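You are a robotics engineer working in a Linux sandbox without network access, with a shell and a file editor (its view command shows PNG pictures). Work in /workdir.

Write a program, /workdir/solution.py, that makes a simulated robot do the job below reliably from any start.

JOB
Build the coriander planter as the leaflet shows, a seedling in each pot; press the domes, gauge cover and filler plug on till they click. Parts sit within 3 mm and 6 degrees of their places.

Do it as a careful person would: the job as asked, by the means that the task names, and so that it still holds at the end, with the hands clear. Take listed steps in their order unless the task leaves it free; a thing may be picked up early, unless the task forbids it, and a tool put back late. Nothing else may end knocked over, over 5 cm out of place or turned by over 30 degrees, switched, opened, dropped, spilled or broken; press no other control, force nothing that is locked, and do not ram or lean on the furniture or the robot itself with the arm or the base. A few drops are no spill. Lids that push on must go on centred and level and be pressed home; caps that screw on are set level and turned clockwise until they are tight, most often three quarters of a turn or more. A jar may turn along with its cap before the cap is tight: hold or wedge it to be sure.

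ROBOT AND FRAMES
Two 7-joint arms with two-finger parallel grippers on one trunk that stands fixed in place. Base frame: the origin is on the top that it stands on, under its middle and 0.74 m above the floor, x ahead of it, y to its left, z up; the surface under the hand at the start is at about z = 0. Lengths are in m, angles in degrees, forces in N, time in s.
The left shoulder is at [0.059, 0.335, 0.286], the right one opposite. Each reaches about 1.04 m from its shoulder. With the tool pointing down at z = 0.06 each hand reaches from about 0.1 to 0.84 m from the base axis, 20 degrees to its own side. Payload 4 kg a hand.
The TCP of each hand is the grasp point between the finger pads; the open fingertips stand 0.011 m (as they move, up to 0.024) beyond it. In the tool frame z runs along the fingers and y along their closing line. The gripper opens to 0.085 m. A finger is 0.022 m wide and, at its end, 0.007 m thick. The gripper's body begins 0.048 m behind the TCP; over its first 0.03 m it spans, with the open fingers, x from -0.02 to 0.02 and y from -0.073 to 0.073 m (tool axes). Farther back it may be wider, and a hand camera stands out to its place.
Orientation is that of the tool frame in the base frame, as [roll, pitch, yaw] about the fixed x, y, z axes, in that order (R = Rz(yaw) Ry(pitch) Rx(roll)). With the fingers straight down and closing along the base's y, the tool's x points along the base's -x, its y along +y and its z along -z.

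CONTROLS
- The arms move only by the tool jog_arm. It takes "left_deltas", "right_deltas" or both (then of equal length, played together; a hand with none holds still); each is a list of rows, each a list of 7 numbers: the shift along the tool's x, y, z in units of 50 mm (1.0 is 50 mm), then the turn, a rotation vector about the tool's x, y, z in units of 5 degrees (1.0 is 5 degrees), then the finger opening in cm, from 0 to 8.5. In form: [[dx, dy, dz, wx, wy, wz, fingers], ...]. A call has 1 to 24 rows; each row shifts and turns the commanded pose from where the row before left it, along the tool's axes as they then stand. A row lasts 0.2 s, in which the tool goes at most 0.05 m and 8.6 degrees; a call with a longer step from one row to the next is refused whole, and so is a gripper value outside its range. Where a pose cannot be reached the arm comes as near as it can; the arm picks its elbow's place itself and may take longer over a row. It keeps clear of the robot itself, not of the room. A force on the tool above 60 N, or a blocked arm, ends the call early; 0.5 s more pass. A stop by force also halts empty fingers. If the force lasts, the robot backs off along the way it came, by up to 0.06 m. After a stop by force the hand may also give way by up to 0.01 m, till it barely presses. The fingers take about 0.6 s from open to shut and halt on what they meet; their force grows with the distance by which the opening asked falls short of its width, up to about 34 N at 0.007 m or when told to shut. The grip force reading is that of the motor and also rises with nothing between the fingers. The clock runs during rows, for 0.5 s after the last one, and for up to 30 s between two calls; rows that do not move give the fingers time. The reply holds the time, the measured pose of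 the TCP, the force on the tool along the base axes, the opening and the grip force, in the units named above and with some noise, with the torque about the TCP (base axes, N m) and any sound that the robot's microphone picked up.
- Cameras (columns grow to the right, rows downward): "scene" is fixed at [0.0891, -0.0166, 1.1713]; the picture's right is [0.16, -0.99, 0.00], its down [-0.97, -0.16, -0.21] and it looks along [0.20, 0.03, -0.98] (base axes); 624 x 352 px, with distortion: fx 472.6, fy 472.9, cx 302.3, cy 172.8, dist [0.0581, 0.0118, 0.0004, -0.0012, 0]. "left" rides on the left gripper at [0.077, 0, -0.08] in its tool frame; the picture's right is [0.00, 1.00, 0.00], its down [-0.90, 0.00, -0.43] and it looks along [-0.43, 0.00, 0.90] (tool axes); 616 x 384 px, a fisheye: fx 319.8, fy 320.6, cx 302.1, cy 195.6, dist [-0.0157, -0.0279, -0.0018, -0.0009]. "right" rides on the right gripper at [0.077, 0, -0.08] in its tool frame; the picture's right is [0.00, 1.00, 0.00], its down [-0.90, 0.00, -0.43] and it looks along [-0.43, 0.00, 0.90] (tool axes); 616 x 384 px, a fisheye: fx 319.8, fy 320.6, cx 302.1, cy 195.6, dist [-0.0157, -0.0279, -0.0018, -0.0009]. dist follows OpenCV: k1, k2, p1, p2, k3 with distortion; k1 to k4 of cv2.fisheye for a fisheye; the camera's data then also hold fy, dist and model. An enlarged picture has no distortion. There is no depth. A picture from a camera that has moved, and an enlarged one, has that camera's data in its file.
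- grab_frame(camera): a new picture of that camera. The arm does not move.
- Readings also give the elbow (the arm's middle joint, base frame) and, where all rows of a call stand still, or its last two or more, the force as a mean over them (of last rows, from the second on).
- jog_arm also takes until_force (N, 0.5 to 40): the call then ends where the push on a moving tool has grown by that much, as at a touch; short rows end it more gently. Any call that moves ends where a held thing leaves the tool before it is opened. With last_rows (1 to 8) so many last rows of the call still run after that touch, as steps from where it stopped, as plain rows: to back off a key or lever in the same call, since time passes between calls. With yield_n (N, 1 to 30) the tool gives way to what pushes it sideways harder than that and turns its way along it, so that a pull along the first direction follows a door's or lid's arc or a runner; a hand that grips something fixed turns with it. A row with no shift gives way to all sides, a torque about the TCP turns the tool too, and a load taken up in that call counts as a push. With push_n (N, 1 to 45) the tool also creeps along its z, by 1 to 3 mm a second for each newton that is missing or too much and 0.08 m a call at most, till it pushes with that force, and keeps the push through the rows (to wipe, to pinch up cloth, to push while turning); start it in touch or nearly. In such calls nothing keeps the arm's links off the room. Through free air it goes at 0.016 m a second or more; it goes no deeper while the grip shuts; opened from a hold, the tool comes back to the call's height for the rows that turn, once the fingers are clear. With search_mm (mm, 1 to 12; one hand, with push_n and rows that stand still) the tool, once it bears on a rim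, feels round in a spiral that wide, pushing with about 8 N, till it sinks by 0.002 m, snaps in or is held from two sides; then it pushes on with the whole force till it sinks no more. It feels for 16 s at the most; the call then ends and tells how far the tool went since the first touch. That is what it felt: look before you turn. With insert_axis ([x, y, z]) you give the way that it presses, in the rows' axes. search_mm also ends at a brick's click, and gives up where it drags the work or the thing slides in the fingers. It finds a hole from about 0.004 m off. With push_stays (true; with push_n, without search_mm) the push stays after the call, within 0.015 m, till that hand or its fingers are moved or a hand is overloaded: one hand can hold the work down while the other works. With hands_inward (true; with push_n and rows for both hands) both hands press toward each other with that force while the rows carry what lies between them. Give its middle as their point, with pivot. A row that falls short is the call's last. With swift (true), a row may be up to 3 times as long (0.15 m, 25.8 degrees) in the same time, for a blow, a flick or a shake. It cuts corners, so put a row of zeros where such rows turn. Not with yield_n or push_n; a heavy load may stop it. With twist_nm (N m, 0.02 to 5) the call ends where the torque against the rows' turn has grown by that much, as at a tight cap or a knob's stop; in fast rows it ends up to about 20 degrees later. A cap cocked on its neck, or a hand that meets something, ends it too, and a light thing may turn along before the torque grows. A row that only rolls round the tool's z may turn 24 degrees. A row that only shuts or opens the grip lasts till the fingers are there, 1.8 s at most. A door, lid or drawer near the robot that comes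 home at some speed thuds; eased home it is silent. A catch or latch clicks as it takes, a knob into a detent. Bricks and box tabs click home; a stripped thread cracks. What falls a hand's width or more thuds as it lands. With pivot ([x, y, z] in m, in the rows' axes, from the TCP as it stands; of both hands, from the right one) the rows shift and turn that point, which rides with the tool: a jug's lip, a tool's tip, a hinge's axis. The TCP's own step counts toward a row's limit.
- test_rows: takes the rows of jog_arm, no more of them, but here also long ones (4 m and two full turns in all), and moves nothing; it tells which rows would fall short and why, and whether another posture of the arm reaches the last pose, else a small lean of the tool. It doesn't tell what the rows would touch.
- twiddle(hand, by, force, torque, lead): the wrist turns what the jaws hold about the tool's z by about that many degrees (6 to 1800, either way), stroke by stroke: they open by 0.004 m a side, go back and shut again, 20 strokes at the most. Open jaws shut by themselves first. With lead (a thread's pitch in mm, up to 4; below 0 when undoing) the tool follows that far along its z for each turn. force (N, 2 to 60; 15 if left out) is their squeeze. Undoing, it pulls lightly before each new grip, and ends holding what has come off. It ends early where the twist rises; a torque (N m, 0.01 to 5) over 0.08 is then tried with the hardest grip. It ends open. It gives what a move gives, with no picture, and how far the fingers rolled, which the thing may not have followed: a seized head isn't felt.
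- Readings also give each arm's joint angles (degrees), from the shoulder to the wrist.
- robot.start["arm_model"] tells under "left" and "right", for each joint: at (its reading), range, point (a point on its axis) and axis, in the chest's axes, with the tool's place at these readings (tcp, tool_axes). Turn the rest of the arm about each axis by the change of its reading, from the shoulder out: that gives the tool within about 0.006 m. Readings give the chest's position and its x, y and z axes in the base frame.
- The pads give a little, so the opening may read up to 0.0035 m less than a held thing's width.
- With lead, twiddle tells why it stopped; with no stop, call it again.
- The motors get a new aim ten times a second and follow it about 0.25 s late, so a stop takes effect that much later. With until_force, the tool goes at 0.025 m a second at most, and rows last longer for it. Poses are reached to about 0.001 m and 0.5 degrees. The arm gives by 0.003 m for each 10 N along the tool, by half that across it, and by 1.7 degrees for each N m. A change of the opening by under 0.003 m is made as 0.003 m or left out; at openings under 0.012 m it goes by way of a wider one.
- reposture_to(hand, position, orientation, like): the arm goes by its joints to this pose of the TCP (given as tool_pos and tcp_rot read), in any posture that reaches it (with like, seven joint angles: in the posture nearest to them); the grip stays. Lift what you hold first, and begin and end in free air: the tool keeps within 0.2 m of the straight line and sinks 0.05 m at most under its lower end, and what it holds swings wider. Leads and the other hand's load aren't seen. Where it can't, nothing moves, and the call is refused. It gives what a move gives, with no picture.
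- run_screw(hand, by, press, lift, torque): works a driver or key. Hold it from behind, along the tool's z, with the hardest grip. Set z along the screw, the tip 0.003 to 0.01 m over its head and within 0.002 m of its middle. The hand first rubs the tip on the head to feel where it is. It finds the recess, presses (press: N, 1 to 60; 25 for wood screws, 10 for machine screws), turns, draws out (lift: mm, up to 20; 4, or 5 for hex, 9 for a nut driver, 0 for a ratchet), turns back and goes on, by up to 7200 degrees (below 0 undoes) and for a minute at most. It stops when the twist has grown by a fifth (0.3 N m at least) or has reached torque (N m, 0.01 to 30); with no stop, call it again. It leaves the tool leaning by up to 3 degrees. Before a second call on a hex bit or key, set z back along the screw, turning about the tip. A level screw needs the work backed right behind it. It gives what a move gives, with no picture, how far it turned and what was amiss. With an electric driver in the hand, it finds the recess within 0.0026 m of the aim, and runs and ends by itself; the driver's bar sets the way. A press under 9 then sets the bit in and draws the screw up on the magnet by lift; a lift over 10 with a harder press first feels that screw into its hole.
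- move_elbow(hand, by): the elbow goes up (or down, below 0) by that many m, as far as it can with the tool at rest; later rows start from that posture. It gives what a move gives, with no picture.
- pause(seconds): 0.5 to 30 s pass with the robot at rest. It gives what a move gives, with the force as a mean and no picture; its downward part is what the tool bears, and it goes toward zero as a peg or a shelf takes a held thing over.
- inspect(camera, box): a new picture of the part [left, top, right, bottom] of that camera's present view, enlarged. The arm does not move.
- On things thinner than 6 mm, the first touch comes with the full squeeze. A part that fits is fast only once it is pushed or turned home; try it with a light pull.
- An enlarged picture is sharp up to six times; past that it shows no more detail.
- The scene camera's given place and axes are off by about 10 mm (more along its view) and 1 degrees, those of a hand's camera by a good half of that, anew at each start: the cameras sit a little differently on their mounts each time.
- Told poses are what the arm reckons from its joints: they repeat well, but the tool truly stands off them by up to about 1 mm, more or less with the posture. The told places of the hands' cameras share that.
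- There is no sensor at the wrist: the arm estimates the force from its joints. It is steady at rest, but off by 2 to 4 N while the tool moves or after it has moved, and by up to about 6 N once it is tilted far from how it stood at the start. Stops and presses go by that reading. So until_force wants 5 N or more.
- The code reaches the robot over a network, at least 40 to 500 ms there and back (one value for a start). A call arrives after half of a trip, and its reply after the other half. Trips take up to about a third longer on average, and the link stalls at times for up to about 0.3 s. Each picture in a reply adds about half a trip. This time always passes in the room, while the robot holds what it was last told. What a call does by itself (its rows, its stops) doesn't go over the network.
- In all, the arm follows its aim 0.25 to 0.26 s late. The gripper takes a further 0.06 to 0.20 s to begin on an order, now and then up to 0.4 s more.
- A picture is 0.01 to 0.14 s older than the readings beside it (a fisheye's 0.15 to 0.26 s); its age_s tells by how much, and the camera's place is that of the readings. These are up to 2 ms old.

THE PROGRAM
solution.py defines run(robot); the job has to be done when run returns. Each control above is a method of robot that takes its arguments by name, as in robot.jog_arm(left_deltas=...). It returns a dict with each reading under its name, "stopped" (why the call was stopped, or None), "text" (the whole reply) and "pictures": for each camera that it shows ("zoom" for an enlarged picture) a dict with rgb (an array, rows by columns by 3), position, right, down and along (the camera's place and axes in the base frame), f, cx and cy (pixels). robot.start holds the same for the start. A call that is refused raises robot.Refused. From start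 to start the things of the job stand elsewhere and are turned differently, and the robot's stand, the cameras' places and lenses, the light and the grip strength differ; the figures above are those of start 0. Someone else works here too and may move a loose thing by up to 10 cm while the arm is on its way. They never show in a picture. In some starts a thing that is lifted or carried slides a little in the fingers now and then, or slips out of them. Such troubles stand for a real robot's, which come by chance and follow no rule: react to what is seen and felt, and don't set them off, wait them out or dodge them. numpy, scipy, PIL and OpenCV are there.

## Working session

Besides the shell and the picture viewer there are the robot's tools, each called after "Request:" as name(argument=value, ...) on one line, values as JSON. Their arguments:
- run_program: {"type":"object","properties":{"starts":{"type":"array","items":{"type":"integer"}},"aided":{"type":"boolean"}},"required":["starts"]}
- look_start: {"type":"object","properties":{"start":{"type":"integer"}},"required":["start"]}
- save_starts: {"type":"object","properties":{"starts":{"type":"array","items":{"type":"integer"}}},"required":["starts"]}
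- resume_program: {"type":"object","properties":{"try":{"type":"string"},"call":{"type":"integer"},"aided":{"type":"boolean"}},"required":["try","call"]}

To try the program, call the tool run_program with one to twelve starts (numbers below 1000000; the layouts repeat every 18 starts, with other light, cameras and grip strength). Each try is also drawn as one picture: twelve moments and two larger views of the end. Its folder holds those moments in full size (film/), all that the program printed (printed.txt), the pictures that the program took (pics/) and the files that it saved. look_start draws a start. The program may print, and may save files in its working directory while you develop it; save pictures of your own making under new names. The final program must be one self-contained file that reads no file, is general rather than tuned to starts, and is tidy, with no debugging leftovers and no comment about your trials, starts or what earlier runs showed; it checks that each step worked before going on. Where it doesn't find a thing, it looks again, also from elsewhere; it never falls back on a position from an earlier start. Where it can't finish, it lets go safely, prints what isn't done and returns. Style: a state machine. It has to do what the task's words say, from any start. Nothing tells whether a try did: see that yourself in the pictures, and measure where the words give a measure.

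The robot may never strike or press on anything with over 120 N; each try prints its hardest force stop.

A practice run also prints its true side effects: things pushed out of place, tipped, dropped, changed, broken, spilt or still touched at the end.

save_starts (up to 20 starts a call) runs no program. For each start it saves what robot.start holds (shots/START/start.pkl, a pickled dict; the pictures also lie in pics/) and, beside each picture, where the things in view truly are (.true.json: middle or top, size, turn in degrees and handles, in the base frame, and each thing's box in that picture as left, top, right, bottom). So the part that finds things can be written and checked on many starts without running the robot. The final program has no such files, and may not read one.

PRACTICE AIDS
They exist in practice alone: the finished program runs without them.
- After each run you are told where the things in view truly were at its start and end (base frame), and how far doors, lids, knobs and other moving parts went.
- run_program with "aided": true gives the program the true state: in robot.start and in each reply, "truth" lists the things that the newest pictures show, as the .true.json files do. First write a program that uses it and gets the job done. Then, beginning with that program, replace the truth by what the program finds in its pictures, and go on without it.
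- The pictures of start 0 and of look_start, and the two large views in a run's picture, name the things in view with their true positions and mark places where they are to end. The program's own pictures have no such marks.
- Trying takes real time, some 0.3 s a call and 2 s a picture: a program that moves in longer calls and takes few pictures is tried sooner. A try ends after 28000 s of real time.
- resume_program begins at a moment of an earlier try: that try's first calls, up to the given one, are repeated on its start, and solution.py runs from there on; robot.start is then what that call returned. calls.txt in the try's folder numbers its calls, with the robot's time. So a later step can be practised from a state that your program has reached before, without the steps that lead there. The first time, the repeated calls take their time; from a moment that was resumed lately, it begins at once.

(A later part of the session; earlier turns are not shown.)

```bash
cd /workdir && cat src/g_grasp.py; sed -n 96,112p src/f_arm.py
```

```text
# ---------------------------------------------------------------- ways to hold a part

# In mm: the width and the fingertips' height for a hold from above; the width and the pads' height for a slanted one.
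GRIPS = {WICK: (12, 21, 12, 24), FLOAT: (15, 82, 15, 85), PLUG: (29.4, 12, 29.4, 20), COVER: (29.3, 24, 29.5, 30),
         POT: (46.7, 41.2, 56, 37.6), SEEDLING: (35.4, 45, 35.4, 47), DOME: (53, 44, 53, 48)}
# The width and the pads' height for holds nearer the foot, where there is no room for the others.
LOW_GRIPS = {WICK: (12, 12), FLOAT: (15, 35), COVER: (29.8, 14), POT: (40, 13), SEEDLING: (31, 20), DOME: (53.2, 20)}
SLANTS = (180,) + tuple(side * slant for slant in (20, 35, 45, 55, 63, 90, 115, 135) for side in (1, -1))
STEEPEST = 64
REGRASP = 4


@dataclass
class Hold:
    """A tool pose that takes a part, the part's width there, and how far the fingers open for it."""
    tool: Pose
    width: float
    cost: float
    opening: float = OPEN

    def is_from_above(self, part):
        return angle_between(self.tool.axis, -part.pose.axis) < 5


def hold_at(tip, R, width, cost):
    return Hold(Pose(tip - fingertip(width) * R[:, 2], R), width, cost)


def deck_holds(deck):
    """By the handle, or by the web between the middle holes."""
    ways = [((0, 45, 14), 0, 10, 0), ((np.mean(STATIONS[1:3]), 0, 3), 90, 21, 2), ((np.mean(STATIONS[2:]), 0, 3), 90, 21, 2.5)]
    return [hold_at(deck.pose.apply(np.array(tip) * MM), deck.pose.R @ tool_down(yaw + flip), width * MM, cost)
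            for tip, yaw, width, cost in ways for flip in (0, 180)]


def can_stand(tool, width):
    """Whether a part can be stood on the table from this hold, given in the part's frame."""
    balls = carried(hand_balls(width + 0.011), tool.p, tool.R)
    return angle_between(tool.axis, -UP) < STEEPEST + 6 and (balls[:, 2] - balls[:, 3]).min() > 0.002


def holds(part, floor):
    """Ways to hold a part; the cost tells how far it then still is from being ready for its seat."""
    if not part.kind.round:
        return deck_holds(part)
    top_width, tip_height, *side_grip = np.array(GRIPS[part.kind]) * MM
    axis = part.pose.axis
    frame = Pose(part.pose.p, turn(UP, heading_of(axis)) @ turn(EY, angle_between(axis, UP)))

    def bearings(slant, yaw=0):
        every = frame.R @ turn(UP, np.arange(0, 360, 15.0)) @ turn(EY, slant) @ tool_down(yaw)
        return [R for R in every if angle_between(R[:, 2], -UP) < STEEPEST and abs(R[2, 1]) < 0.6]

    def slanted(width, height, cost):
        found = [hold_at(frame.apply(height * UP) + PAD * R[:, 2], R, width,
                         cost + 2 * abs(R[2, 1]) + max(0, angle_between(R[:, 2], -UP) - 50, abs(slant) % 90 - 50) / 25)
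                 for slant in SLANTS for R in bearings(slant)]
        return [replace(hold, cost=hold.cost + REGRASP * (1 if can_stand(frame.inverse() @ hold.tool, width) else 2))
                for hold in off_the_floor(found, part, floor)]

    sideways = slanted(*side_grip, 0) + (slanted(*np.array(LOW_GRIPS[part.kind]) * MM, 2) if is_lying(part) and part.kind in LOW_GRIPS else [])
    by_its_ends = [hold_at(part.middle + PAD * R[:, 2], R, part.kind.height, 2 * REGRASP + 1.5)
                   for R in bearings(90, 90) + bearings(90, 270) if is_lying(part) and part.kind in (WICK, PLUG, COVER, POT)]
    return [hold_at(frame.apply(tip_height * UP), R, top_width, 0) for R in bearings(0)] + sideways + off_the_floor(by_its_ends, part, floor)


def off_the_floor(holds, part, floor):
    """Holds of one width, drawn back till the fingertips clear the floor; without those whose pads would then miss the part."""
    if not holds:
        return []
    axis, width = part.pose.axis, holds[0].width
    p, R = stacked([hold.tool for hold in holds])
    tips = np.vstack([balls[balls[:, 2] > -0.01] for balls in (hand_balls(width), hand_balls(width + 0.016))])
    back = -unit(R[..., 2] - np.outer(R[..., 2] @ axis, axis)) if is_lying(part) else np.tile(UP, (len(holds), 1))
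    lifts = np.zeros((len(holds), 1))
    for _ in range(4):
        lifts[:, 0] += np.maximum(0.0017 - clearance(floor, carried(tips, p + lifts * back, R)), 0) / np.maximum(back[:, 2], 0.3)
    return [replace(hold, tool=hold.tool.shifted(lift * way)) for hold, lift, way in zip(holds, lifts, back)
            if lift < PAD * np.abs(way @ hold.tool.R[:, ::2]).sum() - 0.0035]


def hand_room(tools, width, opening, solids, floor, load=None):
    """For each tool pose, the least room round the hand on its way in and as it shuts; negative where the floor is in the way."""
    p, R = stacked(tools)
    opened = hand_balls(opening)
    balls = np.vstack([hand_balls(width), opened] + [opened - (0, 0, back, 0) for back in (0.012, 0.03, 0.055)])
    balls = carried(balls, p, R)
    return np.where(clearance(floor, balls) > 0.0003, clearance(solids, balls), -1)


def clear_holds(part, solids, floor, least=0.0015):
    """The holds for which there is room, each with the fingers' opening that suits it best."""
    clear, every = [], holds(part, floor)
    for width in {hold.width for hold in every}:
        group = [hold for hold in every if hold.width == width]
        plays = np.array([0.008, 0.005, 0.003])
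        rooms = np.array([hand_room([hold.tool for hold in group], width, width + 2 * play, solids, floor) for play in plays])
        margins = np.minimum(rooms, plays[:, None])
        for hold, margin, room in zip(group, margins.T, rooms.T):
            best = margin.argmax()
            if margin[best] > least:
                crowding = (0.008 - margin[best]) * 200 + max(0, 0.02 - room[best]) * 25
                clear.append(Hold(hold.tool, width, hold.cost + crowding, width + 2 * plays[best]))
    return clear


def free_spots(scene, reach, arms, count=8):
    """Level spots within the arms' reach with much room round them, rather near a point, each with a cost."""
    low, high = scene.table_top()
    spots = grid(np.maximum(low + 0.1, (0.15, -1)), high - 0.1, 0.02, scene.ground).reshape(-1, 3)
    ring = spots[:, None] + 0.05 * heading(np.arange(0, 360, 30))
    spots = spots[(np.ptp(scene.ground(ring), axis=1) < MM) & (spots[:, 2] < 0.014)]
    for arm in arms:
        spots = spots[arm.reaches_down(spots + 0.04 * UP) & (np.linalg.norm(spots - arm.chain.shoulder, axis=1) > 0.4)]
    balls = np.stack([np.c_[spots + UP * height, np.zeros(len(spots))] for height in (0.01, 0.04, 0.08)], 1)
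    room = clearance(scene.standing(), balls, 0.09)
    cost = np.where(room > 0.045, (0.09 - room) * 40 + np.linalg.norm(spots - reach, axis=1) * 2, np.inf)
    chosen = []
    while len(chosen) < count and np.isfinite(cost.min()):
        chosen.append((spots[cost.argmin()], cost.min()))
        cost[np.linalg.norm(spots - chosen[-1][0], axis=1) < 0.06] = np.inf
    return chosen


def set_down_bearing(load, width):
    """How a held part is best set down: its turn with the tool's yaw at zero, and the height of its middle."""
    kind, tool = load.kind, tool_down(0)
    axis = tool @ load.pose.axis
    pitch, height = LYING[kind]
    if can_stand(load.pose.inverse(), width):
        goal, height = UP, kind.height / 2
    elif angle_between(axis, UP) < pitch + STEEPEST:
        goal = turn(UP, heading_of(axis)) @ turn(EY, pitch) @ UP
    else:
        goal, height = -UP, kind.height / 2
    return righting(axis, goal) @ tool @ load.pose.R, height


def uprighting_tools(part):
    """Tool poses that take a lying part so that it can be stood up."""
    width, height = np.array(GRIPS[part.kind][2:]) * MM
    frame = turn(UP, heading_of(part.pose.axis)) @ turn(EY, LYING[part.kind][0] - 45)
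    return [hold_at(part.pose.apply(height * UP), frame @ tool_down(yaw), width, 0).tool for yaw in (0, 180)]
        p, R = self.chain.forward(q)[:2]
        return np.minimum(clearance(solids + self.guard, carried(balls, p, R)), clearance(solids, self.link_balls(q)))

    # Planning.

    def effort(self, p, R):
        """How awkward each of the poses is to take from the present posture; infinite where out of reach."""
        q = self.chain.postures(p, R, np.arange(-60, 61, 20.0))
        margin, travel = self.chain.margin(q), np.abs(q - self.q)
        elbow = self.chain.forward(np.nan_to_num(q))[3][..., 3, 2]
        cost = (travel.max(-1) + travel.sum(-1) / 4) / 200 + np.maximum(30 - margin, 0) / 15 + np.maximum(0.55 - elbow, 0) * 5
        cost += np.maximum(20 - np.abs(q[..., 5]), 0) / 20
        return np.where(margin > JOINT_MARGIN - 3, cost, np.inf).min(-1)

    def reaches_down(self, points):
        """Whether the hand can work at each of the points with its fingers straight down."""
        points = np.reshape(points, (-1, 3))
```

```bash
cd /workdir && cat src/h_job.py
```

```text
# ---------------------------------------------------------------- the job

State = Enum("State", "SURVEY CHOOSE SEARCH APPROACH GRASP RESET CARRY INSERT PRESS VERIFY RECOVER DONE")

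HOVER = 0.07
HOPELESS = 16
MOST_SETBACKS, MOST_TRIES, MOST_SWEEPS = 40, 16, 3
SURVEY_SPOTS = ((0.12, 0.40), (-0.11, 0.42), (-0.16, 0.14), (0.10, 0.14))


class Job:
    """The state machine: each state is a method that returns the next state."""

    def __init__(self, robot):
        self.scene = Scene()
        self.arms = [Arm(robot, hand, self.scene) for hand in HANDS]
        self.arms[0].other, self.arms[1].other = self.arms[::-1]
        self.arm, self.seat, self.part, self.views = self.arms[0], None, None, []
        self.taken, self.last_seen, self.sweep = None, {}, []
        self.setbacks, self.sweeps, self.misses, self.tries = 0, 0, 0, dict.fromkeys(self.scene.seats, 0)

    def run(self):
        state = State.SURVEY
        while state is not State.DONE:
            try:
                state = getattr(self, state.name.lower())()
            except Setback as setback:
                self.setbacks += 1
                print(f"{state.name.lower()}: {setback}")
                state = State.RECOVER if self.setbacks < MOST_SETBACKS else State.DONE
        self.finish()

    def use(self, arm):
        self.arm = arm.other
        arm.other.park()
        self.arm = arm

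    # Getting to know the table.

    def survey(self):
        views = []
        for arm in self.arms:
            self.use(arm)
            self.calibrate(arm)
            for x, y in SURVEY_SPOTS:
                views.append(arm.look_at(self.scene.board.pose.apply((x, y * arm.side, 0)), 0.44, (0, 12, 24)))
        take_stock(self.scene, views, *self.scene.table_top())
        self.seat = self.next_seat()
        return State.CHOOSE

    def calibrate(self, arm):
        """Finds board, tank and deck, and from several views of them how the hand's camera sits."""
        scene, aside = self.scene, 0.03 * self.setbacks * heading(130 * self.setbacks)
        views = [arm.look_at(np.array([0.36, y * arm.side, 0]) + aside, 0.44, (0, 12)) for y in (0.2, -0.03)]
        for x, z, yaw in ((0.38, 0.2, 100), (0.36, 0.28, 180), (0.38, 0.22, 260)):
            arm.go_to_any([(0, [Pose(np.array([x, -0.04, z]) + aside, tool_down(yaw - 40 * arm.side))], None)], OPEN)
            views.append(arm.snap())
        if scene.board is None:
            tank, deck = calibrate(arm, views, [find_fixture(kind, views, np.array([0.36, 0]), 0.25, 0.012) for kind in (TANK, DECK)])
            scene.board, scene.seats[0].part, scene.loose = find_board(views, [tank, deck]), tank, [deck]
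        else:
            calibrate(arm, views, [find_again(thing, views, [], 0.5) for thing in (scene.seats[0].part, scene.loose[0])])

    def look(self, point, distance, sides, without):
        """Looks at a point from one side or two."""
        self.views = []
        for leans in ((15, 30), (0, 15, 30))[-sides:]:
            self.views.append(self.arm.look_at(point, distance, leans, without, self.views))

    def look_round(self, point, sides=2):
        """Takes stock of what lies round a point."""
        point = point * (1, 1, 0) + UP * (self.scene.ground(point[None])[0] + 0.01)
        self.look(point, 0.3, sides, [part for part in self.scene.loose if np.linalg.norm(part.middle - point) < 0.05])
        low, high = self.scene.table_top()
        take_stock(self.scene, self.views, np.maximum(point[:2] - 0.14, low), np.minimum(point[:2] + 0.14, high))

    def find_planter(self):
        """Looks for the planter afresh; True if it has moved."""
        scene, carrier = self.scene, self.scene.carrier()
        self.look(carrier.middle, 0.34, 2, scene.fitted())
        found = find_again(carrier, self.views, scene.standing(scene.fitted()), 0.7)
        moved = apart(found.pose, carrier.pose)[0] > 0.002
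        scene.move_planter(found.pose @ carrier.pose.inverse())
        return moved

    def search(self):
        """Looks over the table spot by spot, beginning where such a part was last seen."""
        if not self.sweep:
            self.sweeps += 1
            if self.sweeps > MOST_SWEEPS:
                return State.DONE
            low, high = self.scene.table_top()
            spots = grid(low + 0.04 * (self.sweeps + 1), high - 0.03, 0.18, lambda spots: 0).reshape(-1, 3)
            hint = self.last_seen.get(self.seat.kind, self.scene.board.middle)
            self.sweep = [hint] + sorted(spots, key=lambda spot: np.linalg.norm(spot - hint) + 0.6 * (spot[1] * hint[1] < 0))
        spot = self.sweep.pop(0)
        self.use(self.arms[int(spot[1] < 0)])
        self.look_round(spot, min(self.sweeps, 2))
        return State.CHOOSE

    # Picking a part.

    def choose(self):
        """Picks the part for the next seat; but first one that has strayed onto the planter, or else one that is in its way."""
        scene, seat = self.scene, self.next_seat()
        if seat is None:
            return State.DONE
        if seat is not self.seat:
            self.seat, self.sweep, self.sweeps = seat, [], 0
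        parts = [part for part in scene.loose if part.kind is seat.kind]
        if not parts:
            return State.SEARCH
        self.tries[seat] += 1
        if self.tries[seat] > MOST_TRIES:
            return State.DONE
        strays = [part for part in scene.loose if near([bounds(scene.carrier())], part.middle, 0.03) and scene.is_over_planter(part.middle)]
        neighbours = [other for other in scene.loose if other not in parts and any(near(other.solids(), part.middle, 0.09) for part in parts)]
        neighbours = [other for other in neighbours if other.kind.round]
        best = self.easiest(strays) or self.easiest(parts, HOPELESS) or self.easiest(neighbours, HOPELESS) or self.easiest(parts)
        if best is None:
            self.use(self.arms[int(parts[0].middle[1] < 0)])
            self.look_round(parts[0].middle)
            raise Setback(f"no {seat.kind.name} can be taken")
        arm, self.part = best
        self.use(arm)
        return State.APPROACH

    def next_seat(self):
        return next((seat for seat in self.scene.seats if seat.part is None), None)

    def options(self, part):
        """Each arm's ways to take the part, as (cost, stops, hold)."""
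        clear = clear_holds(part, self.scene.standing([part]) + self.arm.guard + self.arm.other.guard, self.scene.floor())
        handover = {arm: REGRASP * (not self.serves(arm)) for arm in self.arms}
        return {arm: [(hold.cost + cost * hold.is_from_above(part), [backed_off(hold.tool, HOVER), hold.tool], hold) for hold in clear]
                for arm, cost in handover.items()}

    def serves(self, arm):
        """Whether the arm reaches the present seat."""
        kind = self.seat.kind
        height = GRIPS[kind][1] + 20 if kind.round else 35
        return arm.reaches_down(self.seat.pose(height).p)[0]

    def easiest(self, parts, limit=np.inf):
        """The arm and the part that go best together, at a cost under the limit; or None."""
        choices = []
        for part in parts:
            for arm, options in self.options(part).items():
                if options:
                    costs = arm.costs(options, OPEN, self.scene.solids() + arm.other.guard)
                    across = max(0, -arm.side * part.middle[1]) * 5
                    choices.append((costs.min() + across + 0.3 * (arm is not self.arm) + 10 * max(0, SURE - part.belief), arm, part))
        choices = [choice for choice in choices if choice[0] < limit]
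        return min(choices, key=lambda choice: choice[0])[1:] if choices else None

    def approach(self):
        """Looks at the part from nearby, as it may have been moved."""
        kind, expected = self.part.kind, self.part.middle
        self.last_seen[kind] = expected
        if kind is DECK:
            self.find_planter()
            self.look(expected, 0.38, 2, [self.part])
            self.part.pose = find_again(self.part, self.views, self.scene.standing([self.part])).pose
            return State.GRASP
        self.look_round(expected)
        found = [part for part in self.scene.loose if part.kind is kind and np.linalg.norm(part.middle - expected) < 0.025]
        if not found:
            return State.CHOOSE
        self.part = found[0]
        return State.GRASP

    def grasp(self):
        arm, part, scene = self.arm, self.part, self.scene
        options = self.options(part)[arm]
        best = arm.first_reachable(options, OPEN)
        if best is None:
            arm.shunned += [stops[0] for _, stops, _ in options]
            raise Setback(f"the {arm.hand} arm finds no way to the {part.kind.name}")
        route, stops, hold = best
        arm.shunned.append(stops[0])
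        arm.travel(route, OPEN)
        hold = self.aim(hold)
        arm.opening = hold.opening
        arm.line(backed_off(hold.tool, HOVER - 0.015))
        if not arm.would_reach(hold.tool):
            raise Setback(f"the {part.kind.name} is out of reach this way")
        if not arm.feel(hold.tool, 0.005, 9) or apart(arm.pose, hold.tool)[0] > 0.003:
            raise Setback(f"the hand met something on its way to the {part.kind.name}")
        arm.fingers(0)
        if not -0.003 - 0.08 * hold.width < arm.gap - hold.width < 0.004:
            scene.mirages.append(part)
            raise Setback(f"the fingers missed the {part.kind.name}")
        scene.loose.remove(part)
        arm.shunned.pop()
        self.taken = part.kind
        arm.take(part, hold)
        arm.line(arm.pose.shifted((0.09 if part.perched else 0.05) * UP), 0.012)
        ready = part.kind is self.seat.kind and hold.is_from_above(part) and self.serves(arm)
        return State.CARRY if ready else State.RESET

    def aim(self, planned):
        """The hold nearest to the planned one, after a last look at the part."""
        part, scene = self.part, self.scene
        view, solids = self.arm.snap(part.points()), scene.solids([part])
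        fit = fit_resting(part, self.views + [view], scene.ground, solids)
        fit, = refine([Guess(fit, Pose(fit.middle, np.eye(3)), (1.5, 1.5, 0.7, 0, 0, 0))], [view], (3, 2, 1.2), solids)
        share, amount = support(fit, [view], solids)
        if fit.belief < LIKELY - 0.1 or (share < 0.2 and amount > 0.3):
            scene.mirages.append(part)
            self.look_round(part.middle)
            raise Setback(f"the {part.kind.name} is not where it was seen")
        part.pose = fit.pose
        holds = [(cost + apart(hold.tool, planned.tool)[1] / 5, hold) for cost, _, hold in self.options(part)[self.arm]
                 if apart(hold.tool, planned.tool)[1] < 25]
        if not holds:
            raise Setback(f"there is no room to take the {part.kind.name} this way")
        return min(holds, key=lambda one: one[0])[1]

    # Bringing it somewhere.

    def placings(self, goals, hover):
        """Options for putting the held part at any of the (cost, pose) goals with room to let go."""
        arm = self.arm
        tools = [goal @ arm.load.pose.inverse() for _, goal in goals]
        rooms = hand_room(tools, arm.hold.width, arm.hold.width + 0.008, self.scene.standing() + arm.guard + arm.other.guard, self.scene.floor())
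        return [(cost + max(0, 0.012 - room) * 120, [tool.shifted(hover * UP), tool, backed_off(tool, HOVER)], goal)
                for (cost, goal), tool, room in zip(goals, tools, rooms) if room > 0.0005]

    def reset(self):
        """Stands the part on a free spot, or lays it there, so that it can be taken again in a better way."""
        arm, scene, kind = self.arm, self.scene, self.arm.load.kind
        _, goal = arm.go_to_any(self.placings(self.free_places(), 0.05))
        arm.measure_load(arm.snap(arm.held().points()))
        arm.feel(arm.tool_for(goal.shifted(0.008 * UP)), 0.005, 7)
        arm.feel(arm.tool_for(goal.shifted(-0.004 * UP)), MM, 5)
        if arm.held().pose.p[2] > goal.p[2] + 0.009:
            arm.shunned.append(arm.tool_for(goal.shifted(0.05 * UP)))
            self.lift_clear()
            self.look_round(goal.p)
            raise Setback(f"the spot for the {kind.name} is not free")
        scene.loose.append(Thing(kind, goal, 1.0))
        self.taken = None
        arm.let_go(HOVER)
        return State.CHOOSE

    def free_places(self):
        """Poses in which to set the held part down, each with a cost."""
        arm, scene, kind = self.arm, self.scene, self.arm.load.kind
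        if kind is DECK:
            return [(0, self.part.pose)]
        R, height = set_down_bearing(arm.load, arm.hold.width)
        spots = free_spots(scene, (arm.pose.p + scene.carrier().pose.p) / 2, [arm] if self.serves(arm) else self.arms)
        goals = [(cost, posed(kind, spot + height * UP, turn(UP, yaw) @ R).pose) for spot, cost in spots for yaw in range(0, 360, 20)]
        if goals and is_lying(Thing(kind, goals[0][1])):
            tools, width = [tool for _, goal in goals for tool in uprighting_tools(Thing(kind, goal))], GRIPS[kind][2] * MM
            options = [(0, [backed_off(tool, HOVER), tool], None) for tool in tools]
            later = np.min([one.costs(options, OPEN, scene.solids()) + (one is not arm) for one in self.arms], 0)
            later[hand_room(tools, width, width + 0.016, scene.standing(), []) < 0.008] = np.inf
            goals = [(cost + min(more, 2 * REGRASP), goal) for (cost, goal), more in zip(goals, later.reshape(-1, 2).min(1))]
        return goals

    def carry(self):
        """Brings the part over its seat."""
        arm, seat, scene = self.arm, self.seat, self.scene
        goals = []
        for yaw in range(0, 360, 15) if seat.kind.round else [0]:
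            goal = seat.pose(max(seat.aim, 0)) @ Pose(np.zeros(3), turn(UP, yaw))
            eye = (goal.shifted(seat.entry * MM * UP) @ arm.load.pose.inverse() @ arm.mount).p
            ring = seat.pose(seat.entry + 2).apply(circle(0, 0, 0, 20, 12))
            goals.append((2 * hidden(scene.standing(), ring, eye).mean(), goal))
        arm.go_to_any(self.placings(goals, (seat.free + 30) * MM))
        if seat.kind.round and self.locate_seat(arm.snap()) < 0.2:
            if self.find_planter():
                return State.CARRY
            arm.go_to_any(self.placings(goals, (seat.free + 30) * MM))
        arm.measure_load(arm.snap(arm.held().points()))
        if not arm.feel(arm.tool_for(seat.pose(seat.free + 12)), 0.005, 8):
            self.lift_clear()
            self.look_round(seat.pose().p)
            raise Setback(f"something is in the way of the {seat.kind.name}")
        self.misses = 0
        return State.INSERT

    def locate_seat(self, view):
        """Corrects the planter's pose, and that of the pot that takes the part, from a view; returns the belief in it."""
        scene, host = self.scene, self.seat.host.part
        carrier, held = scene.carrier(), self.arm.held().solids()
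        solids = scene.standing([carrier, scene.seats[0].part]) + held
        fit, = refine([Guess(carrier, carrier.pose, (3, 3, 0.3, 0.1, 0.1, 0.7))], [view], (5, 3, 1.5, 1), solids)
        belief = support(fit, [view], solids)[0]
        if belief > 0.2:
            scene.move_planter(fit.pose @ carrier.pose.inverse())
        if host.kind.round:
            solids = scene.standing([host]) + held
            host.pose = refine([Guess(host, host.pose, (1, 1, 0.5, 0.3, 0.3, 0))], [view], (2, 1.2, 0.8), solids)[0].pose
        return belief

    def height(self):
        """How far the held part is above its seat, in mm."""
        return self.seat.pose().local(self.arm.held().pose.p)[2] / MM

    def insert(self):
        """Lines the part up by sight and lowers it by feel."""
        arm, seat = self.arm, self.seat
        arm.clicked = False
        if abs(self.height() - seat.entry - 10) > 3:
            arm.feel(arm.tool_for(seat.pose(seat.entry + 10)), 0.005, 7)
        view = arm.snap()
        self.locate_seat(view)
        arm.measure_load(view, self.scene.standing(), SLIDES + SHOVES * bool(self.misses))
        if angle_between(arm.load.pose.axis, -UP) > 9:
            raise Setback(f"the {seat.kind.name} sits askew in the fingers")
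        arm.feel(arm.tool_for(seat.pose(seat.entry + 3)), 0.003, 7)
        if arm.feel(arm.tool_for(seat.pose(seat.aim)), 0.0015 if seat.entry < 20 else 0.003, 6) and self.height() < -3.5:
            return self.try_again("does not land")
        if self.height() > seat.jam:
            arm.push(12, 5, search_mm=4)
        if self.height() > seat.jam:
            return self.try_again("does not go in")
        return State.PRESS if seat.clicks else self.release()

    def press(self):
        for force in (28, 40):
            self.arm.push(force, 12)
            if self.arm.clicked:
                return self.release()
        return self.try_again("does not click")

    def try_again(self, trouble):
        self.misses += 1
        if self.misses > 2:
            raise Setback(f"the {self.seat.kind.name} {trouble}")
        self.arm.line(self.arm.pose.shifted(UP * max(self.seat.entry + 10 - self.height(), 4) * MM), 0.005)
        return State.INSERT

    def release(self):
        self.seat.part = Thing(self.seat.kind, self.seat.pose())
        self.arm.let_go(HOVER)
        return State.VERIFY

    # Checking, and putting things right.

    def is_home(self, seat, views):
        part = seat.part
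        solids = self.scene.standing([part] + [seat.host.part] * (part.kind is DECK))
        fit, = refine([Guess(part, part.pose, (2, 2, 2, 2, 2, 0 if part.kind.round else 1))], views, (4, 2, 1.2), solids)
        fit.belief = support(fit, views, solids)[0]
        off = np.abs(seat.pose().local(fit.pose.p)) / MM
        return fit.belief > 0.33 and (off < (3.5, 3.5, 3)).all() and angle_between(fit.pose.axis, UP) < 6

    def verify(self):
        seat, scene = self.seat, self.scene
        if not (self.is_home(seat, [self.arm.snap()]) or self.arm.clicked):
            self.look(seat.part.middle, 0.24, 2, [seat.part])
            if not self.is_home(seat, self.views):
                seat.part = None
                raise Setback(f"the {seat.kind.name} is not home")
        self.taken = None
        if not scene.wanted(seat.kind):
            scene.loose = [other for other in scene.loose if other.kind is not seat.kind]
        return State.CHOOSE

    def lift_clear(self):
        arm = self.arm
        arm.jog(between(arm.pose, arm.pose.shifted(UP * np.clip(0.27 - arm.pose.p[2], 0.001, 0.09)), 0.015, 5))

    def recover(self):
        """Frees the hand, and looks for a part that has got away."""
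        arm, scene = self.arm, self.scene
        if arm.load:
            self.lift_clear()
            return State.RESET
        if arm.pose.p[2] < 0.25:
            arm.fingers(min(OPEN, arm.gap + 0.012))
            arm.jog(between(arm.pose, backed_off(arm.pose, 0.05), 0.015, 5))
        if self.seat is None and not scene.seats[1].part:
            return State.SURVEY
        if self.taken and self.seat.part is None:
            kind, self.taken, self.sweep = self.taken, None, []
            self.look_for_lost(kind, arm.pose.p)
        return State.VERIFY if self.taken else State.CHOOSE

    def look_for_lost(self, kind, point):
        """Looks for a part that has left the fingers about here: in its seat, and lying about."""
        scene, seat = self.scene, self.seat
        self.last_seen[kind] = point
        at_seat = kind is seat.kind and np.linalg.norm((point - seat.pose().p)[:2]) < 0.08
        if kind is DECK:
            scene.loose.append(Thing(DECK, seat.pose() if at_seat else self.part.pose, 1.0))
            return
        if at_seat:
            self.look(seat.pose(kind.height / MM / 2).p, 0.24, 2, [])
            perched = find_perched(seat, self.views, scene)
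            if perched:
                scene.loose.append(perched)
                return
        self.look_round(point)

    def finish(self):
        """Sets down what is still held, lifts both hands clear and tells what is not done."""
        for arm in self.arms:
            with suppress(Setback):
                if arm.load:
                    arm.feel(arm.pose.shifted(-UP * arm.pose.p[2]), 0.005, 6)
                    arm.let_go(HOVER)
            with suppress(Setback):
                arm.park()
        left = [seat.kind.name for seat in self.scene.seats if seat.part is None]
        print("Not fitted: " + ", ".join(left) if left else "The planter is built.")


def run(robot):
    Job(robot).run()
```

```bash
cd /workdir && cat src/e_vision.py src/e_x_find.py
```

```text
# ---------------------------------------------------------------- seeing

# For each colour: weights of log red, green and blue, scaled so that a clear edge against the surroundings makes a step of 1.
CUES = {"orange": (2.5, -2, -0.5), "red": (1.5, -1.5, 0), "green": (-1.2, 2.4, -1.2), "blue": (0, -2.4, 2.4), "teal": (-2, 1, 1),
        "brown": (2.5, -3, -0.5), "black": (-0.7, -0.7, -0.7), "white": (0.8, 0.8, 0.8), "milky": (1, -2, 7), "grey": (5, -8, 3), "": (0, 0, 0)}


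def camera_pose(picture):
    axes = np.stack([picture["right"], picture["down"], picture["along"]], 1)
    return Pose(np.array(picture["position"], float), Rotation.from_matrix(axes).as_matrix())


def sample(image, uv):
    return cv2.remap(image, np.ascontiguousarray(uv, np.float32), None, cv2.INTER_LINEAR)


class View:
    """An enlarged picture of a hand's camera, with the solids that stood in its way."""

    def __init__(self, picture, arm, blockers):
        self.arm, self.blockers = arm, blockers
        self.told, self.f = camera_pose(picture), picture["f"]
        self.centre = np.array([picture["cx"], picture["cy"]], np.float32)
        self.image = cv2.GaussianBlur(picture["rgb"].astype(np.float32), (0, 0), 0.8) + 10
        self.size = np.array(self.image.shape[1::-1])

    @property
    def camera(self):
        return self.told.nudged(self.arm.correction)

    def pixels(self, local):
        return local[..., :2] * (self.f / np.maximum(local[..., 2:], 0.01)) + self.centre

    def project(self, points):
        return self.pixels(self.camera.local(points))

    def frames(self, points, border=0):
        uv = self.project(points)
        return ((uv > border) & (uv < self.size - 1 - border)).all(-1)

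    def normals(self, points, tangents):
        along = unit(self.project(points + tangents * MM) - self.project(points))
        return np.stack([along[:, 1], -along[:, 0]], 1)

    def free_ground(self, solids, height=0.035, step=8):
        """A mask of where the picture shows the level plane at that height."""
        camera = self.camera
        uv = np.stack(np.meshgrid(*[(np.arange(n // step) + 0.5) * step for n in self.size]), -1)
        rays = np.dstack([(uv - self.centre) / self.f, np.ones(uv.shape[:2])]) @ camera.R.T
        ground = camera.p + rays * ((height - camera.p[2]) / np.minimum(rays[..., 2:], -0.05))
        free = ~hidden(self.blockers + solids, ground.reshape(-1, 3), camera.p).reshape(uv.shape[:2])
        return cv2.resize(np.float32(free), tuple(self.size))

    def cue(self, colour, blur):
        return cv2.GaussianBlur(np.log(self.image) @ np.float32(CUES[colour]), (0, 0), blur)

    def stands_out(self, colour, free, layers, reach):
        """Which points of a grid lie, in any of its layers, within reach of a small patch of the colour."""
        scale = self.f / self.camera.p[2]
        patches = cv2.morphologyEx(self.cue(colour, 0.003 * scale), cv2.MORPH_TOPHAT, np.ones((int(0.08 * scale),) * 2))
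        patches = cv2.dilate(patches * free, np.ones((int(2 * reach * scale),) * 2))
        return np.max([sample(patches, self.project(layer)) for layer in layers], 0) > 0.6

    def slopes(self, colour, blur, free):
        """Where the colour's cue falls off, each edge as a vector no longer than 1; and where the view is free."""
        slope = np.dstack(np.gradient(self.cue(colour, blur))[::-1]) * np.float32(-2.5 * blur)
        slope /= np.sqrt((slope ** 2).sum(-1, keepdims=True) + 0.3)
        return np.dstack([slope * free[..., None], free])


def outline(kind, eye, count):
    """About so many points of the outline that an eye sees, their tangents and their pieces' numbers, in the kind's frame.

    Points with more of the same colour beside them get the number -1."""
    view = frame_about(unit(UP * kind.height / 2 - eye))

    def flat(points):
        seen = (points - eye) @ view
        return 1000 * seen[:, :2] / np.maximum(seen[:, 2:], 0.01)

    loops = []
    for piece in kind.pieces:
        order = cv2.convexHull(np.float32(flat(piece.points)), returnPoints=False)[:, 0]
        loops.append(piece.points[np.append(order, order[0])[::-1 if piece.opening else 1]])
    runs = [np.append(0, np.cumsum(np.linalg.norm(np.diff(loop, axis=0), axis=1))) for loop in loops]
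    spacing = sum(run[-1] for run in runs) / count
    found = []
    for i, (piece, loop, run) in enumerate(zip(kind.pieces, loops, runs)):
        n = int(max(run[-1] / spacing, count / 20, 4))
        at = (np.arange(n) + 0.5) * run[-1] / n
        j = np.searchsorted(run, at) - 1
        tangents = unit(loop[j + 1] - loop[j])
        points = loop[j] + tangents * (at - run[j])[:, None]
        number = np.full(n, i)
        for other, border in zip(kind.pieces, loops):
            if kind.round and other is not piece and other.colour == piece.colour != "":
                beside, border = flat(points + unit(np.cross(tangents, points - eye)) * MM), flat(border)
                a, b = np.diff(border, axis=0), beside[:, None] - border[:-1]
                number[(a[:, 0] * b[..., 1] > a[:, 1] * b[..., 0]).all(1)] = -1
        keep = piece.side * (np.cross(tangents, UP) * (eye - points)).sum(1) >= 0
        found.append((points[keep], tangents[keep], number[keep]))
    points, tangents, pieces = map(np.concatenate, zip(*found))
    keep = ~hidden(kind.opaque, points, eye)
    return points[keep], tangents[keep], pieces[keep]


@dataclass
class Edges:
    """The edges that a view shows near a thing's outline."""
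    view: View
    points: np.ndarray
    normals: np.ndarray
    found: np.ndarray
    offset: np.ndarray
    strength: np.ndarray
    colour: np.ndarray
    pieces: np.ndarray
    scale: float


def find_edges(view, thing, window, solids, count=120):
    """Looks across the thing's outline, this far to both sides, for the clearest edge."""
    eye = view.camera.p
    points, tangents, pieces = outline(thing.kind, thing.pose.local(eye), count)
    placed = thing.pose.apply(points)
    scale = view.f / np.linalg.norm(thing.middle - eye)
    reach = max(window * scale, 3.0)
    keep = view.frames(placed, reach / 2 + 3) & ~hidden(view.blockers + solids, placed + 1.5 * MM * unit(eye - placed), eye)
    if keep.sum() < 8:
        return None
    uv, normals = view.project(placed[keep]), view.normals(placed[keep], tangents[keep] @ thing.pose.R.T)
    step = max(reach / 14, 0.5)
    across = np.arange(-int(reach / step) - 2, int(reach / step) + 3) * step
    lines = uv[:, None] + across[:, None] * normals[:, None]
    aside = normals[:, None, ::-1] * (1, -1) * np.clip(0.0007 * scale, 1.2, 2.5)
    values = np.mean([sample(view.image, np.clip(lines + k * aside, 0, view.size - 1)) for k in range(-2, 3)], 0)
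    drop = (values[:, :-4] - values[:, 4:]) / values.mean(1, keepdims=True)
    cues = np.array([CUES[piece.colour] for piece in thing.kind.pieces] + [CUES[""]])[pieces[keep]]
    signed = (drop * cues[:, None]).sum(-1)
    plain = np.linalg.norm(drop, axis=-1)
    across = across[2:-2]
    merit = plain * (1 + np.tanh(4 * signed) * 0.6) * np.exp(-0.5 * (across / reach) ** 2)
    rows, best = np.arange(len(uv)), np.clip(merit.argmax(1), 1, len(across) - 2)
    a, b, c = (plain[rows, best + k] for k in (-1, 0, 1))
    offset = across[best] + step * np.clip(0.5 * (a - c) / np.minimum(a - 2 * b + c, -1e-6), -1, 1)
    colour = np.where(cues.any(1), signed[rows, best], np.nan)
    return Edges(view, points[keep], normals, uv + offset[:, None] * normals, offset, b, colour, pieces[keep], scale)


@dataclass
class Guess:
    """A thing's pose, with how far it may be off: three shifts (mm) and three turns (degrees) along a frame's axes."""
    thing: Thing
    frame: Pose
    spread: tuple

    def moved(self, step):
        return self.frame.nudged(step) @ self.frame.inverse() @ self.thing.pose


def refine(guesses, views, windows, solids=(), calibrating=None):
    """Moves the guesses onto the edges in the views, through ever narrower windows (mm); may also correct an arm's camera."""
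    spread = np.array([guess.spread for guess in guesses] + [(8, 8, 8, 1, 1, 1)] * bool(calibrating)) * np.repeat([MM, np.pi / 180], 3)
    free, x = np.flatnonzero(spread), np.zeros(spread.shape)
    if calibrating:
        x[-1] = calibrating.correction

    def misses(x):
        poses = [guess.moved(step) for guess, step in zip(guesses, x)]
        cameras = {view: view.told.nudged(x[-1]) for view in views} if calibrating else fixed
        return np.concatenate([((e.view.pixels(cameras[e.view].local(poses[i].apply(e.points))) - e.found) * e.normals).sum(1) for i, e in seen])

    fixed = {view: view.camera for view in views}
    for window in windows:
        seen = [(i, find_edges(view, Thing(guess.thing.kind, guess.moved(x[i])), window * MM, list(solids)))
                for i, guess in enumerate(guesses) for view in views]
        seen = [(i, e) for i, e in seen if e]
        if not seen:
            break
        width = np.concatenate([np.full(len(e.offset), max(window * MM * e.scale / 5, 0.6)) for _, e in seen])
        trust = np.concatenate([np.minimum(e.strength / 0.08, 1) ** 2 for _, e in seen]) / width ** 2 / 8
        miss = misses(x)
        J = np.stack([misses(x + 1e-5 * (np.arange(x.size) == k).reshape(x.shape)) - miss for k in free], 1) / 1e-5
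        prior, change = 1 / spread.flat[free] ** 2, np.zeros(len(free))
        for soft in (4, 2, 1, 1, 1):
            weight = trust / (1 + ((miss + J @ change) / (width * soft)) ** 2) ** 2
            change = -np.linalg.solve((J.T * weight) @ J + np.diag(prior), (J.T * weight) @ miss + prior * x.flat[free])
        x.flat[free] += change
        if calibrating:
            calibrating.correction = x[-1].copy()
    return [replace(guess.thing, pose=guess.moved(step)) for guess, step in zip(guesses, x)]


def support(thing, views, solids=()):
    """The share of the thing's outline that the views show, colour by colour, and how many views' worth of it lay open."""
    seen = [e for e in (find_edges(view, thing, 3 * MM, list(solids)) for view in views) if e]
    if not seen:
        return 0.0, 0.0
    hits = np.concatenate([(np.abs(e.offset) < max(0.7 * MM * e.scale, 1.2)) * np.clip(e.strength / 0.03 - 0.5, 0, 1)
                           * np.where(np.isnan(e.colour), 1, np.clip(0.25 + e.colour * 4, 0, 1)) for e in seen])
    pieces = np.concatenate([e.pieces for e in seen])
    colours = np.array([piece.colour for piece in thing.kind.pieces])[pieces[pieces >= 0]]
    groups = [hits[pieces >= 0][colours == colour] for colour in set(colours)]
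    weights = [min(len(group), 25 * len(seen)) for group in groups]
    return sum(w * group.mean() for w, group in zip(weights, groups)) / (sum(weights) + 2), len(hits) / 100


def search(kind, views, spots, step, groups, count):
    """For each group of bearings the likeliest poses of a kind over a grid of spots; views come with their masks of free ground."""
    bearings = sum(groups, [])
    colours = np.array([piece.colour for piece in kind.pieces] + [""])
    likely = np.full(spots.shape[:2], not kind.round)
    for view, free in views if kind.round else []:
        layers = [spots + UP * min(kind.height * 0.8, 0.09), spots + UP * 0.015]
        likely |= view.stands_out(colours[colours != ""][-1], free, layers, 0.026 if kind in (COVER, FLOAT) else 0.008)
    likely &= spots[..., 2] >= 0
    cells = np.argwhere(likely)
    tiles = cells // 20 @ (1000, 1)
    total, seen = np.zeros((2, len(cells), len(bearings)), np.float32)
    for view, free in views:
        camera = view.camera
        slopes = {colour: view.slopes(colour, 0.55 * step * view.f / camera.p[2], free) for colour in set(colours) - {""}}
        shown = view.frames(spots[likely], -30)
        for tile in np.unique(tiles[shown]):
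            chosen = np.flatnonzero(shown & (tiles == tile))
            places = spots[tuple(cells[chosen].T)]
            middle, local = places.mean(0), np.float32(camera.local(places))
            outlines = [rough_outline(posed(kind, middle + UP * height, R), camera.p) for R, height in bearings]
            points, tangents, pieces = map(np.concatenate, zip(*outlines))
            owners = np.repeat(np.eye(len(bearings), dtype=np.float32), [len(one[0]) for one in outlines], 0)
            for colour, image in slopes.items():
                own = colours[pieces] == colour
                if own.any():
                    normals = np.float32(view.normals(points[own], tangents[own]))
                    values = sample(image, view.pixels(local[:, None] + np.float32((points[own] - middle) @ camera.R)))
                    total[chosen] += (values[..., 0] * normals[:, 0] + values[..., 1] * normals[:, 1]) @ owners[own]
                    seen[chosen] += values[..., 2] @ owners[own]
    found = []
    scores = np.split(total / (np.maximum(seen, 40) + 10), np.cumsum([len(group) for group in groups]), 1)
    for group, score in zip(groups, scores):
        best = np.zeros(likely.shape, np.float32)
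        best[likely] = score.max(1)
        peaks = np.flatnonzero(((best >= cv2.dilate(best, np.ones((7, 7)))) & (best > 0.2))[likely])
        peaks = peaks[np.argsort(-best[likely][peaks])][:count]
        found += [posed(kind, spots[tuple(cells[i])] + UP * group[k][1], group[k][0]) for i, k in zip(peaks, score[peaks].argmax(1))]
    return found


def grid(low, high, step, ground):
    spots = np.stack(np.meshgrid(*[np.arange(a, b, step) for a, b in zip(low[:2], high[:2])], [0.0], indexing="ij"), -1)[:, :, 0]
    spots[..., 2] = ground(spots)
    return spots


def posed(kind, middle, R):
    return Thing(kind, Pose(middle - R[:, 2] * kind.height / 2, R))


@lru_cache(maxsize=None)
def stock_outline(kind, slope, remove, round_about):
    eye = turn(UP, round_about) @ turn(EY, slope) @ UP * 1.3 ** remove + UP * kind.height / 2
    return outline(kind, eye, 120 if not kind.round else 48 + 16 * (len(kind.pieces) - 1))


def rough_outline(thing, eye):
    """The outline in the base frame, taken from a stock of outlines for similar views."""
    kind, pose = thing.kind, thing.pose
    x, y, z = pose.local(eye) - UP * kind.height / 2
    slope, about = np.degrees(np.arctan2(np.hypot(x, y), z)), np.degrees(np.arctan2(y, x))
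    remove = round(np.log(np.sqrt(x * x + y * y + z * z)) / np.log(1.3))
    if kind.round:
        pose, about = Pose(pose.p, pose.R @ turn(UP, about)), 0
    points, tangents, pieces = stock_outline(kind, round(slope / 6) * 6, remove, round(about / 30) * 30)
    return pose.apply(points), tangents @ pose.R.T, pieces


# ---------------------------------------------------------------- finding things

LIKELY, SURE = 0.41, 0.62
CLEAR = {TANK: 0.3, DECK: 0.5}


def bearings_of(kind):
    """The ways in which a part may rest: standing, and lying."""
    pitch, height = LYING[kind]
    return [[(np.eye(3), kind.height / 2)] + [(turn(EY, 180), kind.height / 2)] * (kind in FLAT_TOPPED),
            [(turn(UP, a) @ turn(EY, pitch), height) for a in range(0, 180 if kind is WICK else 360, 15)]]


def is_lying(thing):
    return bool(abs(thing.pose.axis[2]) < 0.8)


def resting(thing, ground):
    """The part set down on the ground under it, as a guess."""
    kind, axis = thing.kind, thing.pose.axis
    if thing.perched:
        return Guess(thing, thing.pose, (3, 3, 5, 6, 6, 0))
    if not kind.round:
        return Guess(thing, thing.pose, (20, 20, 0.7, 0.2, 0.2, 5))
    if is_lying(thing):
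        skin, spread = thing.pose.apply(kind.skin), (20, 20, 3, 0, 8, 30)
        over = (skin[:, 2] - ground(skin)).min() + (kind is not WICK) * MM
    else:
        thing, spread = posed(kind, thing.middle, np.eye(3) if axis[2] > 0 else turn(EY, 180)), (20, 20, 0.7, 0.3, 0.3, 0)
        over = thing.middle[2] - kind.height / 2 - ground(thing.middle[None])[0]
    thing = Thing(kind, thing.pose.shifted(-UP * over))
    return Guess(thing, Pose(thing.middle, turn(UP, heading_of(axis))), spread)


def fit_resting(thing, views, ground, solids):
    """The part fitted to the views, with the belief that they give."""
    views = [view for view in views if view.frames(thing.middle, -20)]
    solids = near(solids, thing.middle, 0.15)
    for windows in ((8, 5), (3, 2, 1.5)):
        thing, = refine([resting(thing, ground)], views, windows, solids)
    share, amount = support(thing, views, solids)
    usual = thing.pose.axis[2] > (0.8 if thing.kind is PLUG else -0.8)
    return replace(thing, belief=share * min(1.0, 0.4 + amount) * (1.0 if usual else 0.85))


def variants(guess):
    """The pose, and those that look much like it."""
    flip = turn(UP, 180) if is_lying(guess) else turn(EY, 180)
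    others = [flip @ guess.pose.R] * (guess.kind in FLAT_TOPPED) + [np.eye(3)] * (guess.kind is PLUG and is_lying(guess))
    return [guess] + [posed(guess.kind, guess.middle, R) for R in others]


def near(solids, point, distance):
    return [solid for solid in solids if solid.distance(point[None])[0] < distance]


def overlap(thing, solids):
    """Whether the part would reach well into any of the solids."""
    core = thing.middle + (thing.pose.apply(thing.kind.skin) - thing.middle) * 0.5
    return clearance(solids, np.c_[core, np.zeros(len(core))]) < 0


def in_plain_view(thing, views, solids):
    points = thing.points()
    return any((view.frames(points, 5) & ~hidden(view.blockers + solids, points + 0.02 * unit(view.camera.p - points), view.camera.p)).mean() > 0.85
               for view in views)


def take_stock(scene, views, low, high):
    """Brings the list of loose parts up to date between two corners, from views of that area."""
    doubted = [part for part in scene.loose if part.kind.round and ((part.middle[:2] > low) & (part.middle[:2] < high)).all()
               and in_plain_view(part, views, scene.standing([part]))]
    found = [fit_resting(one, views, scene.ground, scene.solids([part])) for part in doubted for one in variants(part)]
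    scene.loose = [part for part in scene.loose if part not in doubted]
    solids, taken = scene.solids(), scene.standing(holders=False)
    masked = [(view, view.free_ground(taken)) for view in views]
    spots = grid(low, high, 0.005, scene.ground)
    spots[clearance(taken, np.dstack([spots + 0.014 * UP, np.full(spots.shape[:2], 0.005)])[:, :, None]) < 0, 2] = -1
    for kind in LYING:
        if scene.wanted(kind):
            guesses = search(kind, masked, spots, 0.005, bearings_of(kind), min(scene.wanted(kind), len(views)) + 2)
            found += [fit_resting(one, views, scene.ground, solids) for guess in guesses for one in variants(guess)]
    for part in found:
        part.belief -= 0.12 * sum(other.kind is part.kind and np.linalg.norm(other.middle - part.middle) < 0.015 for other in scene.mirages)
    for part in sorted(found, key=lambda part: -part.belief):
        missing = sum(other.kind is part.kind for other in scene.loose) < scene.wanted(part.kind)
        barred = [bounds(scene.seats[0].part)] * (part.kind is not WICK)
        if part.belief > (LIKELY if missing else SURE) and (part.perched or not overlap(part, taken + barred)):
            scene.loose.append(part)
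            taken = taken + part.solids()


def find_perched(seat, views, scene):
    """The part that has stopped part way in the seat, or None."""
    leans = [np.eye(3)] + [turn(heading(towards), 15) for towards in range(0, 360, 60)]
    guesses = [Thing(seat.kind, seat.pose(above) @ Pose(np.zeros(3), lean), perched=True)
               for above in np.arange(0, seat.entry + 4, 8) for lean in leans]
    best = max((fit_resting(guess, views, scene.ground, scene.standing()) for guess in guesses), key=lambda fit: fit.belief)
    return best if best.belief > LIKELY + 0.05 else None


def find_fixture(kind, views, middle, reach, height, solids=(), yaws=range(0, 360, 6)):
    """The board, the tank or the deck, roughly, from a search round a point."""
    masked = [(view, view.free_ground(list(solids))) for view in views]
    bearings = [(turn(UP, yaw), kind.height / 2) for yaw in yaws]
    found = search(kind, masked, grid(middle[:2] - reach, middle[:2] + reach, 0.01, lambda spots: height), 0.01, [bearings], 1)
    if not found:
        raise Setback(f"the {kind.name} is not in view")
    return found[0]


def level_guess(thing, spread=20):
    return Guess(thing, thing.pose, (spread, spread, 0.05, 0.03, 0.03, spread / 4))


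def right_way_round(thing, views, solids=()):
    """The tank or the deck fitted to the views, as it is or end for end about its own middle or that of its stations."""
    ways = [Pose(np.zeros(3), np.eye(3))] + [Pose(2 * about * MM * EX, turn(UP, 180)) for about in (0, np.mean(STATIONS))]
    fits = [refine([level_guess(Thing(thing.kind, thing.pose @ way))], views, (20, 12, 7, 4, 2, 1.5), solids)[0] for way in ways]
    for fit in fits:
        fit.belief = support(fit, views, solids)[0]
    return max(fits, key=lambda fit: fit.belief)


def find_again(thing, views, solids, strictness=1.0):
    """The tank or the deck fitted to the views, also if it has been moved."""
    fit = right_way_round(thing, views, solids)
    if fit.belief < CLEAR[thing.kind] * strictness:
        fit = right_way_round(find_fixture(thing.kind, views, thing.middle, 0.14, thing.pose.p[2], solids), views, solids)
    if fit.belief < CLEAR[thing.kind] * strictness:
        raise Setback(f"the {thing.kind.name} is not seen clearly")
    return fit


def calibrate(arm, views, fixtures):
    """Finds how the hand's camera sits, and the fixtures' poses with it."""
    for windows in ((20, 12, 7, 4, 2), (12, 7, 4, 2, 1.5), (4, 2, 1.5, 1.5)):
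        fixtures = refine([level_guess(fixture) for fixture in fixtures], views, windows, calibrating=arm)
        fixtures = [right_way_round(fixture, views) for fixture in fixtures]
    if any(fixture.belief < CLEAR[fixture.kind] for fixture in fixtures):
        arm.correction = np.zeros(6)
        raise Setback("the tank and the deck are not seen clearly")
    return fixtures


def bounds(thing):
    """A box round the whole of a thing."""
    points = np.vstack([piece.points for piece in thing.kind.pieces])
    return box(*np.stack([points.min(0), points.max(0)], 1) / MM).moved(thing.pose)


def find_board(views, fixtures):
    """The board under the tank and the deck."""
    solids = [bounds(fixture).grown(0.012) for fixture in fixtures]
    board = find_fixture(BOARD, views, np.mean([fixture.middle for fixture in fixtures], 0), 0.11, 0, solids, range(-6, 7, 2))
    return refine([level_guess(board)], views, (15, 8, 4, 2), solids)[0]
```

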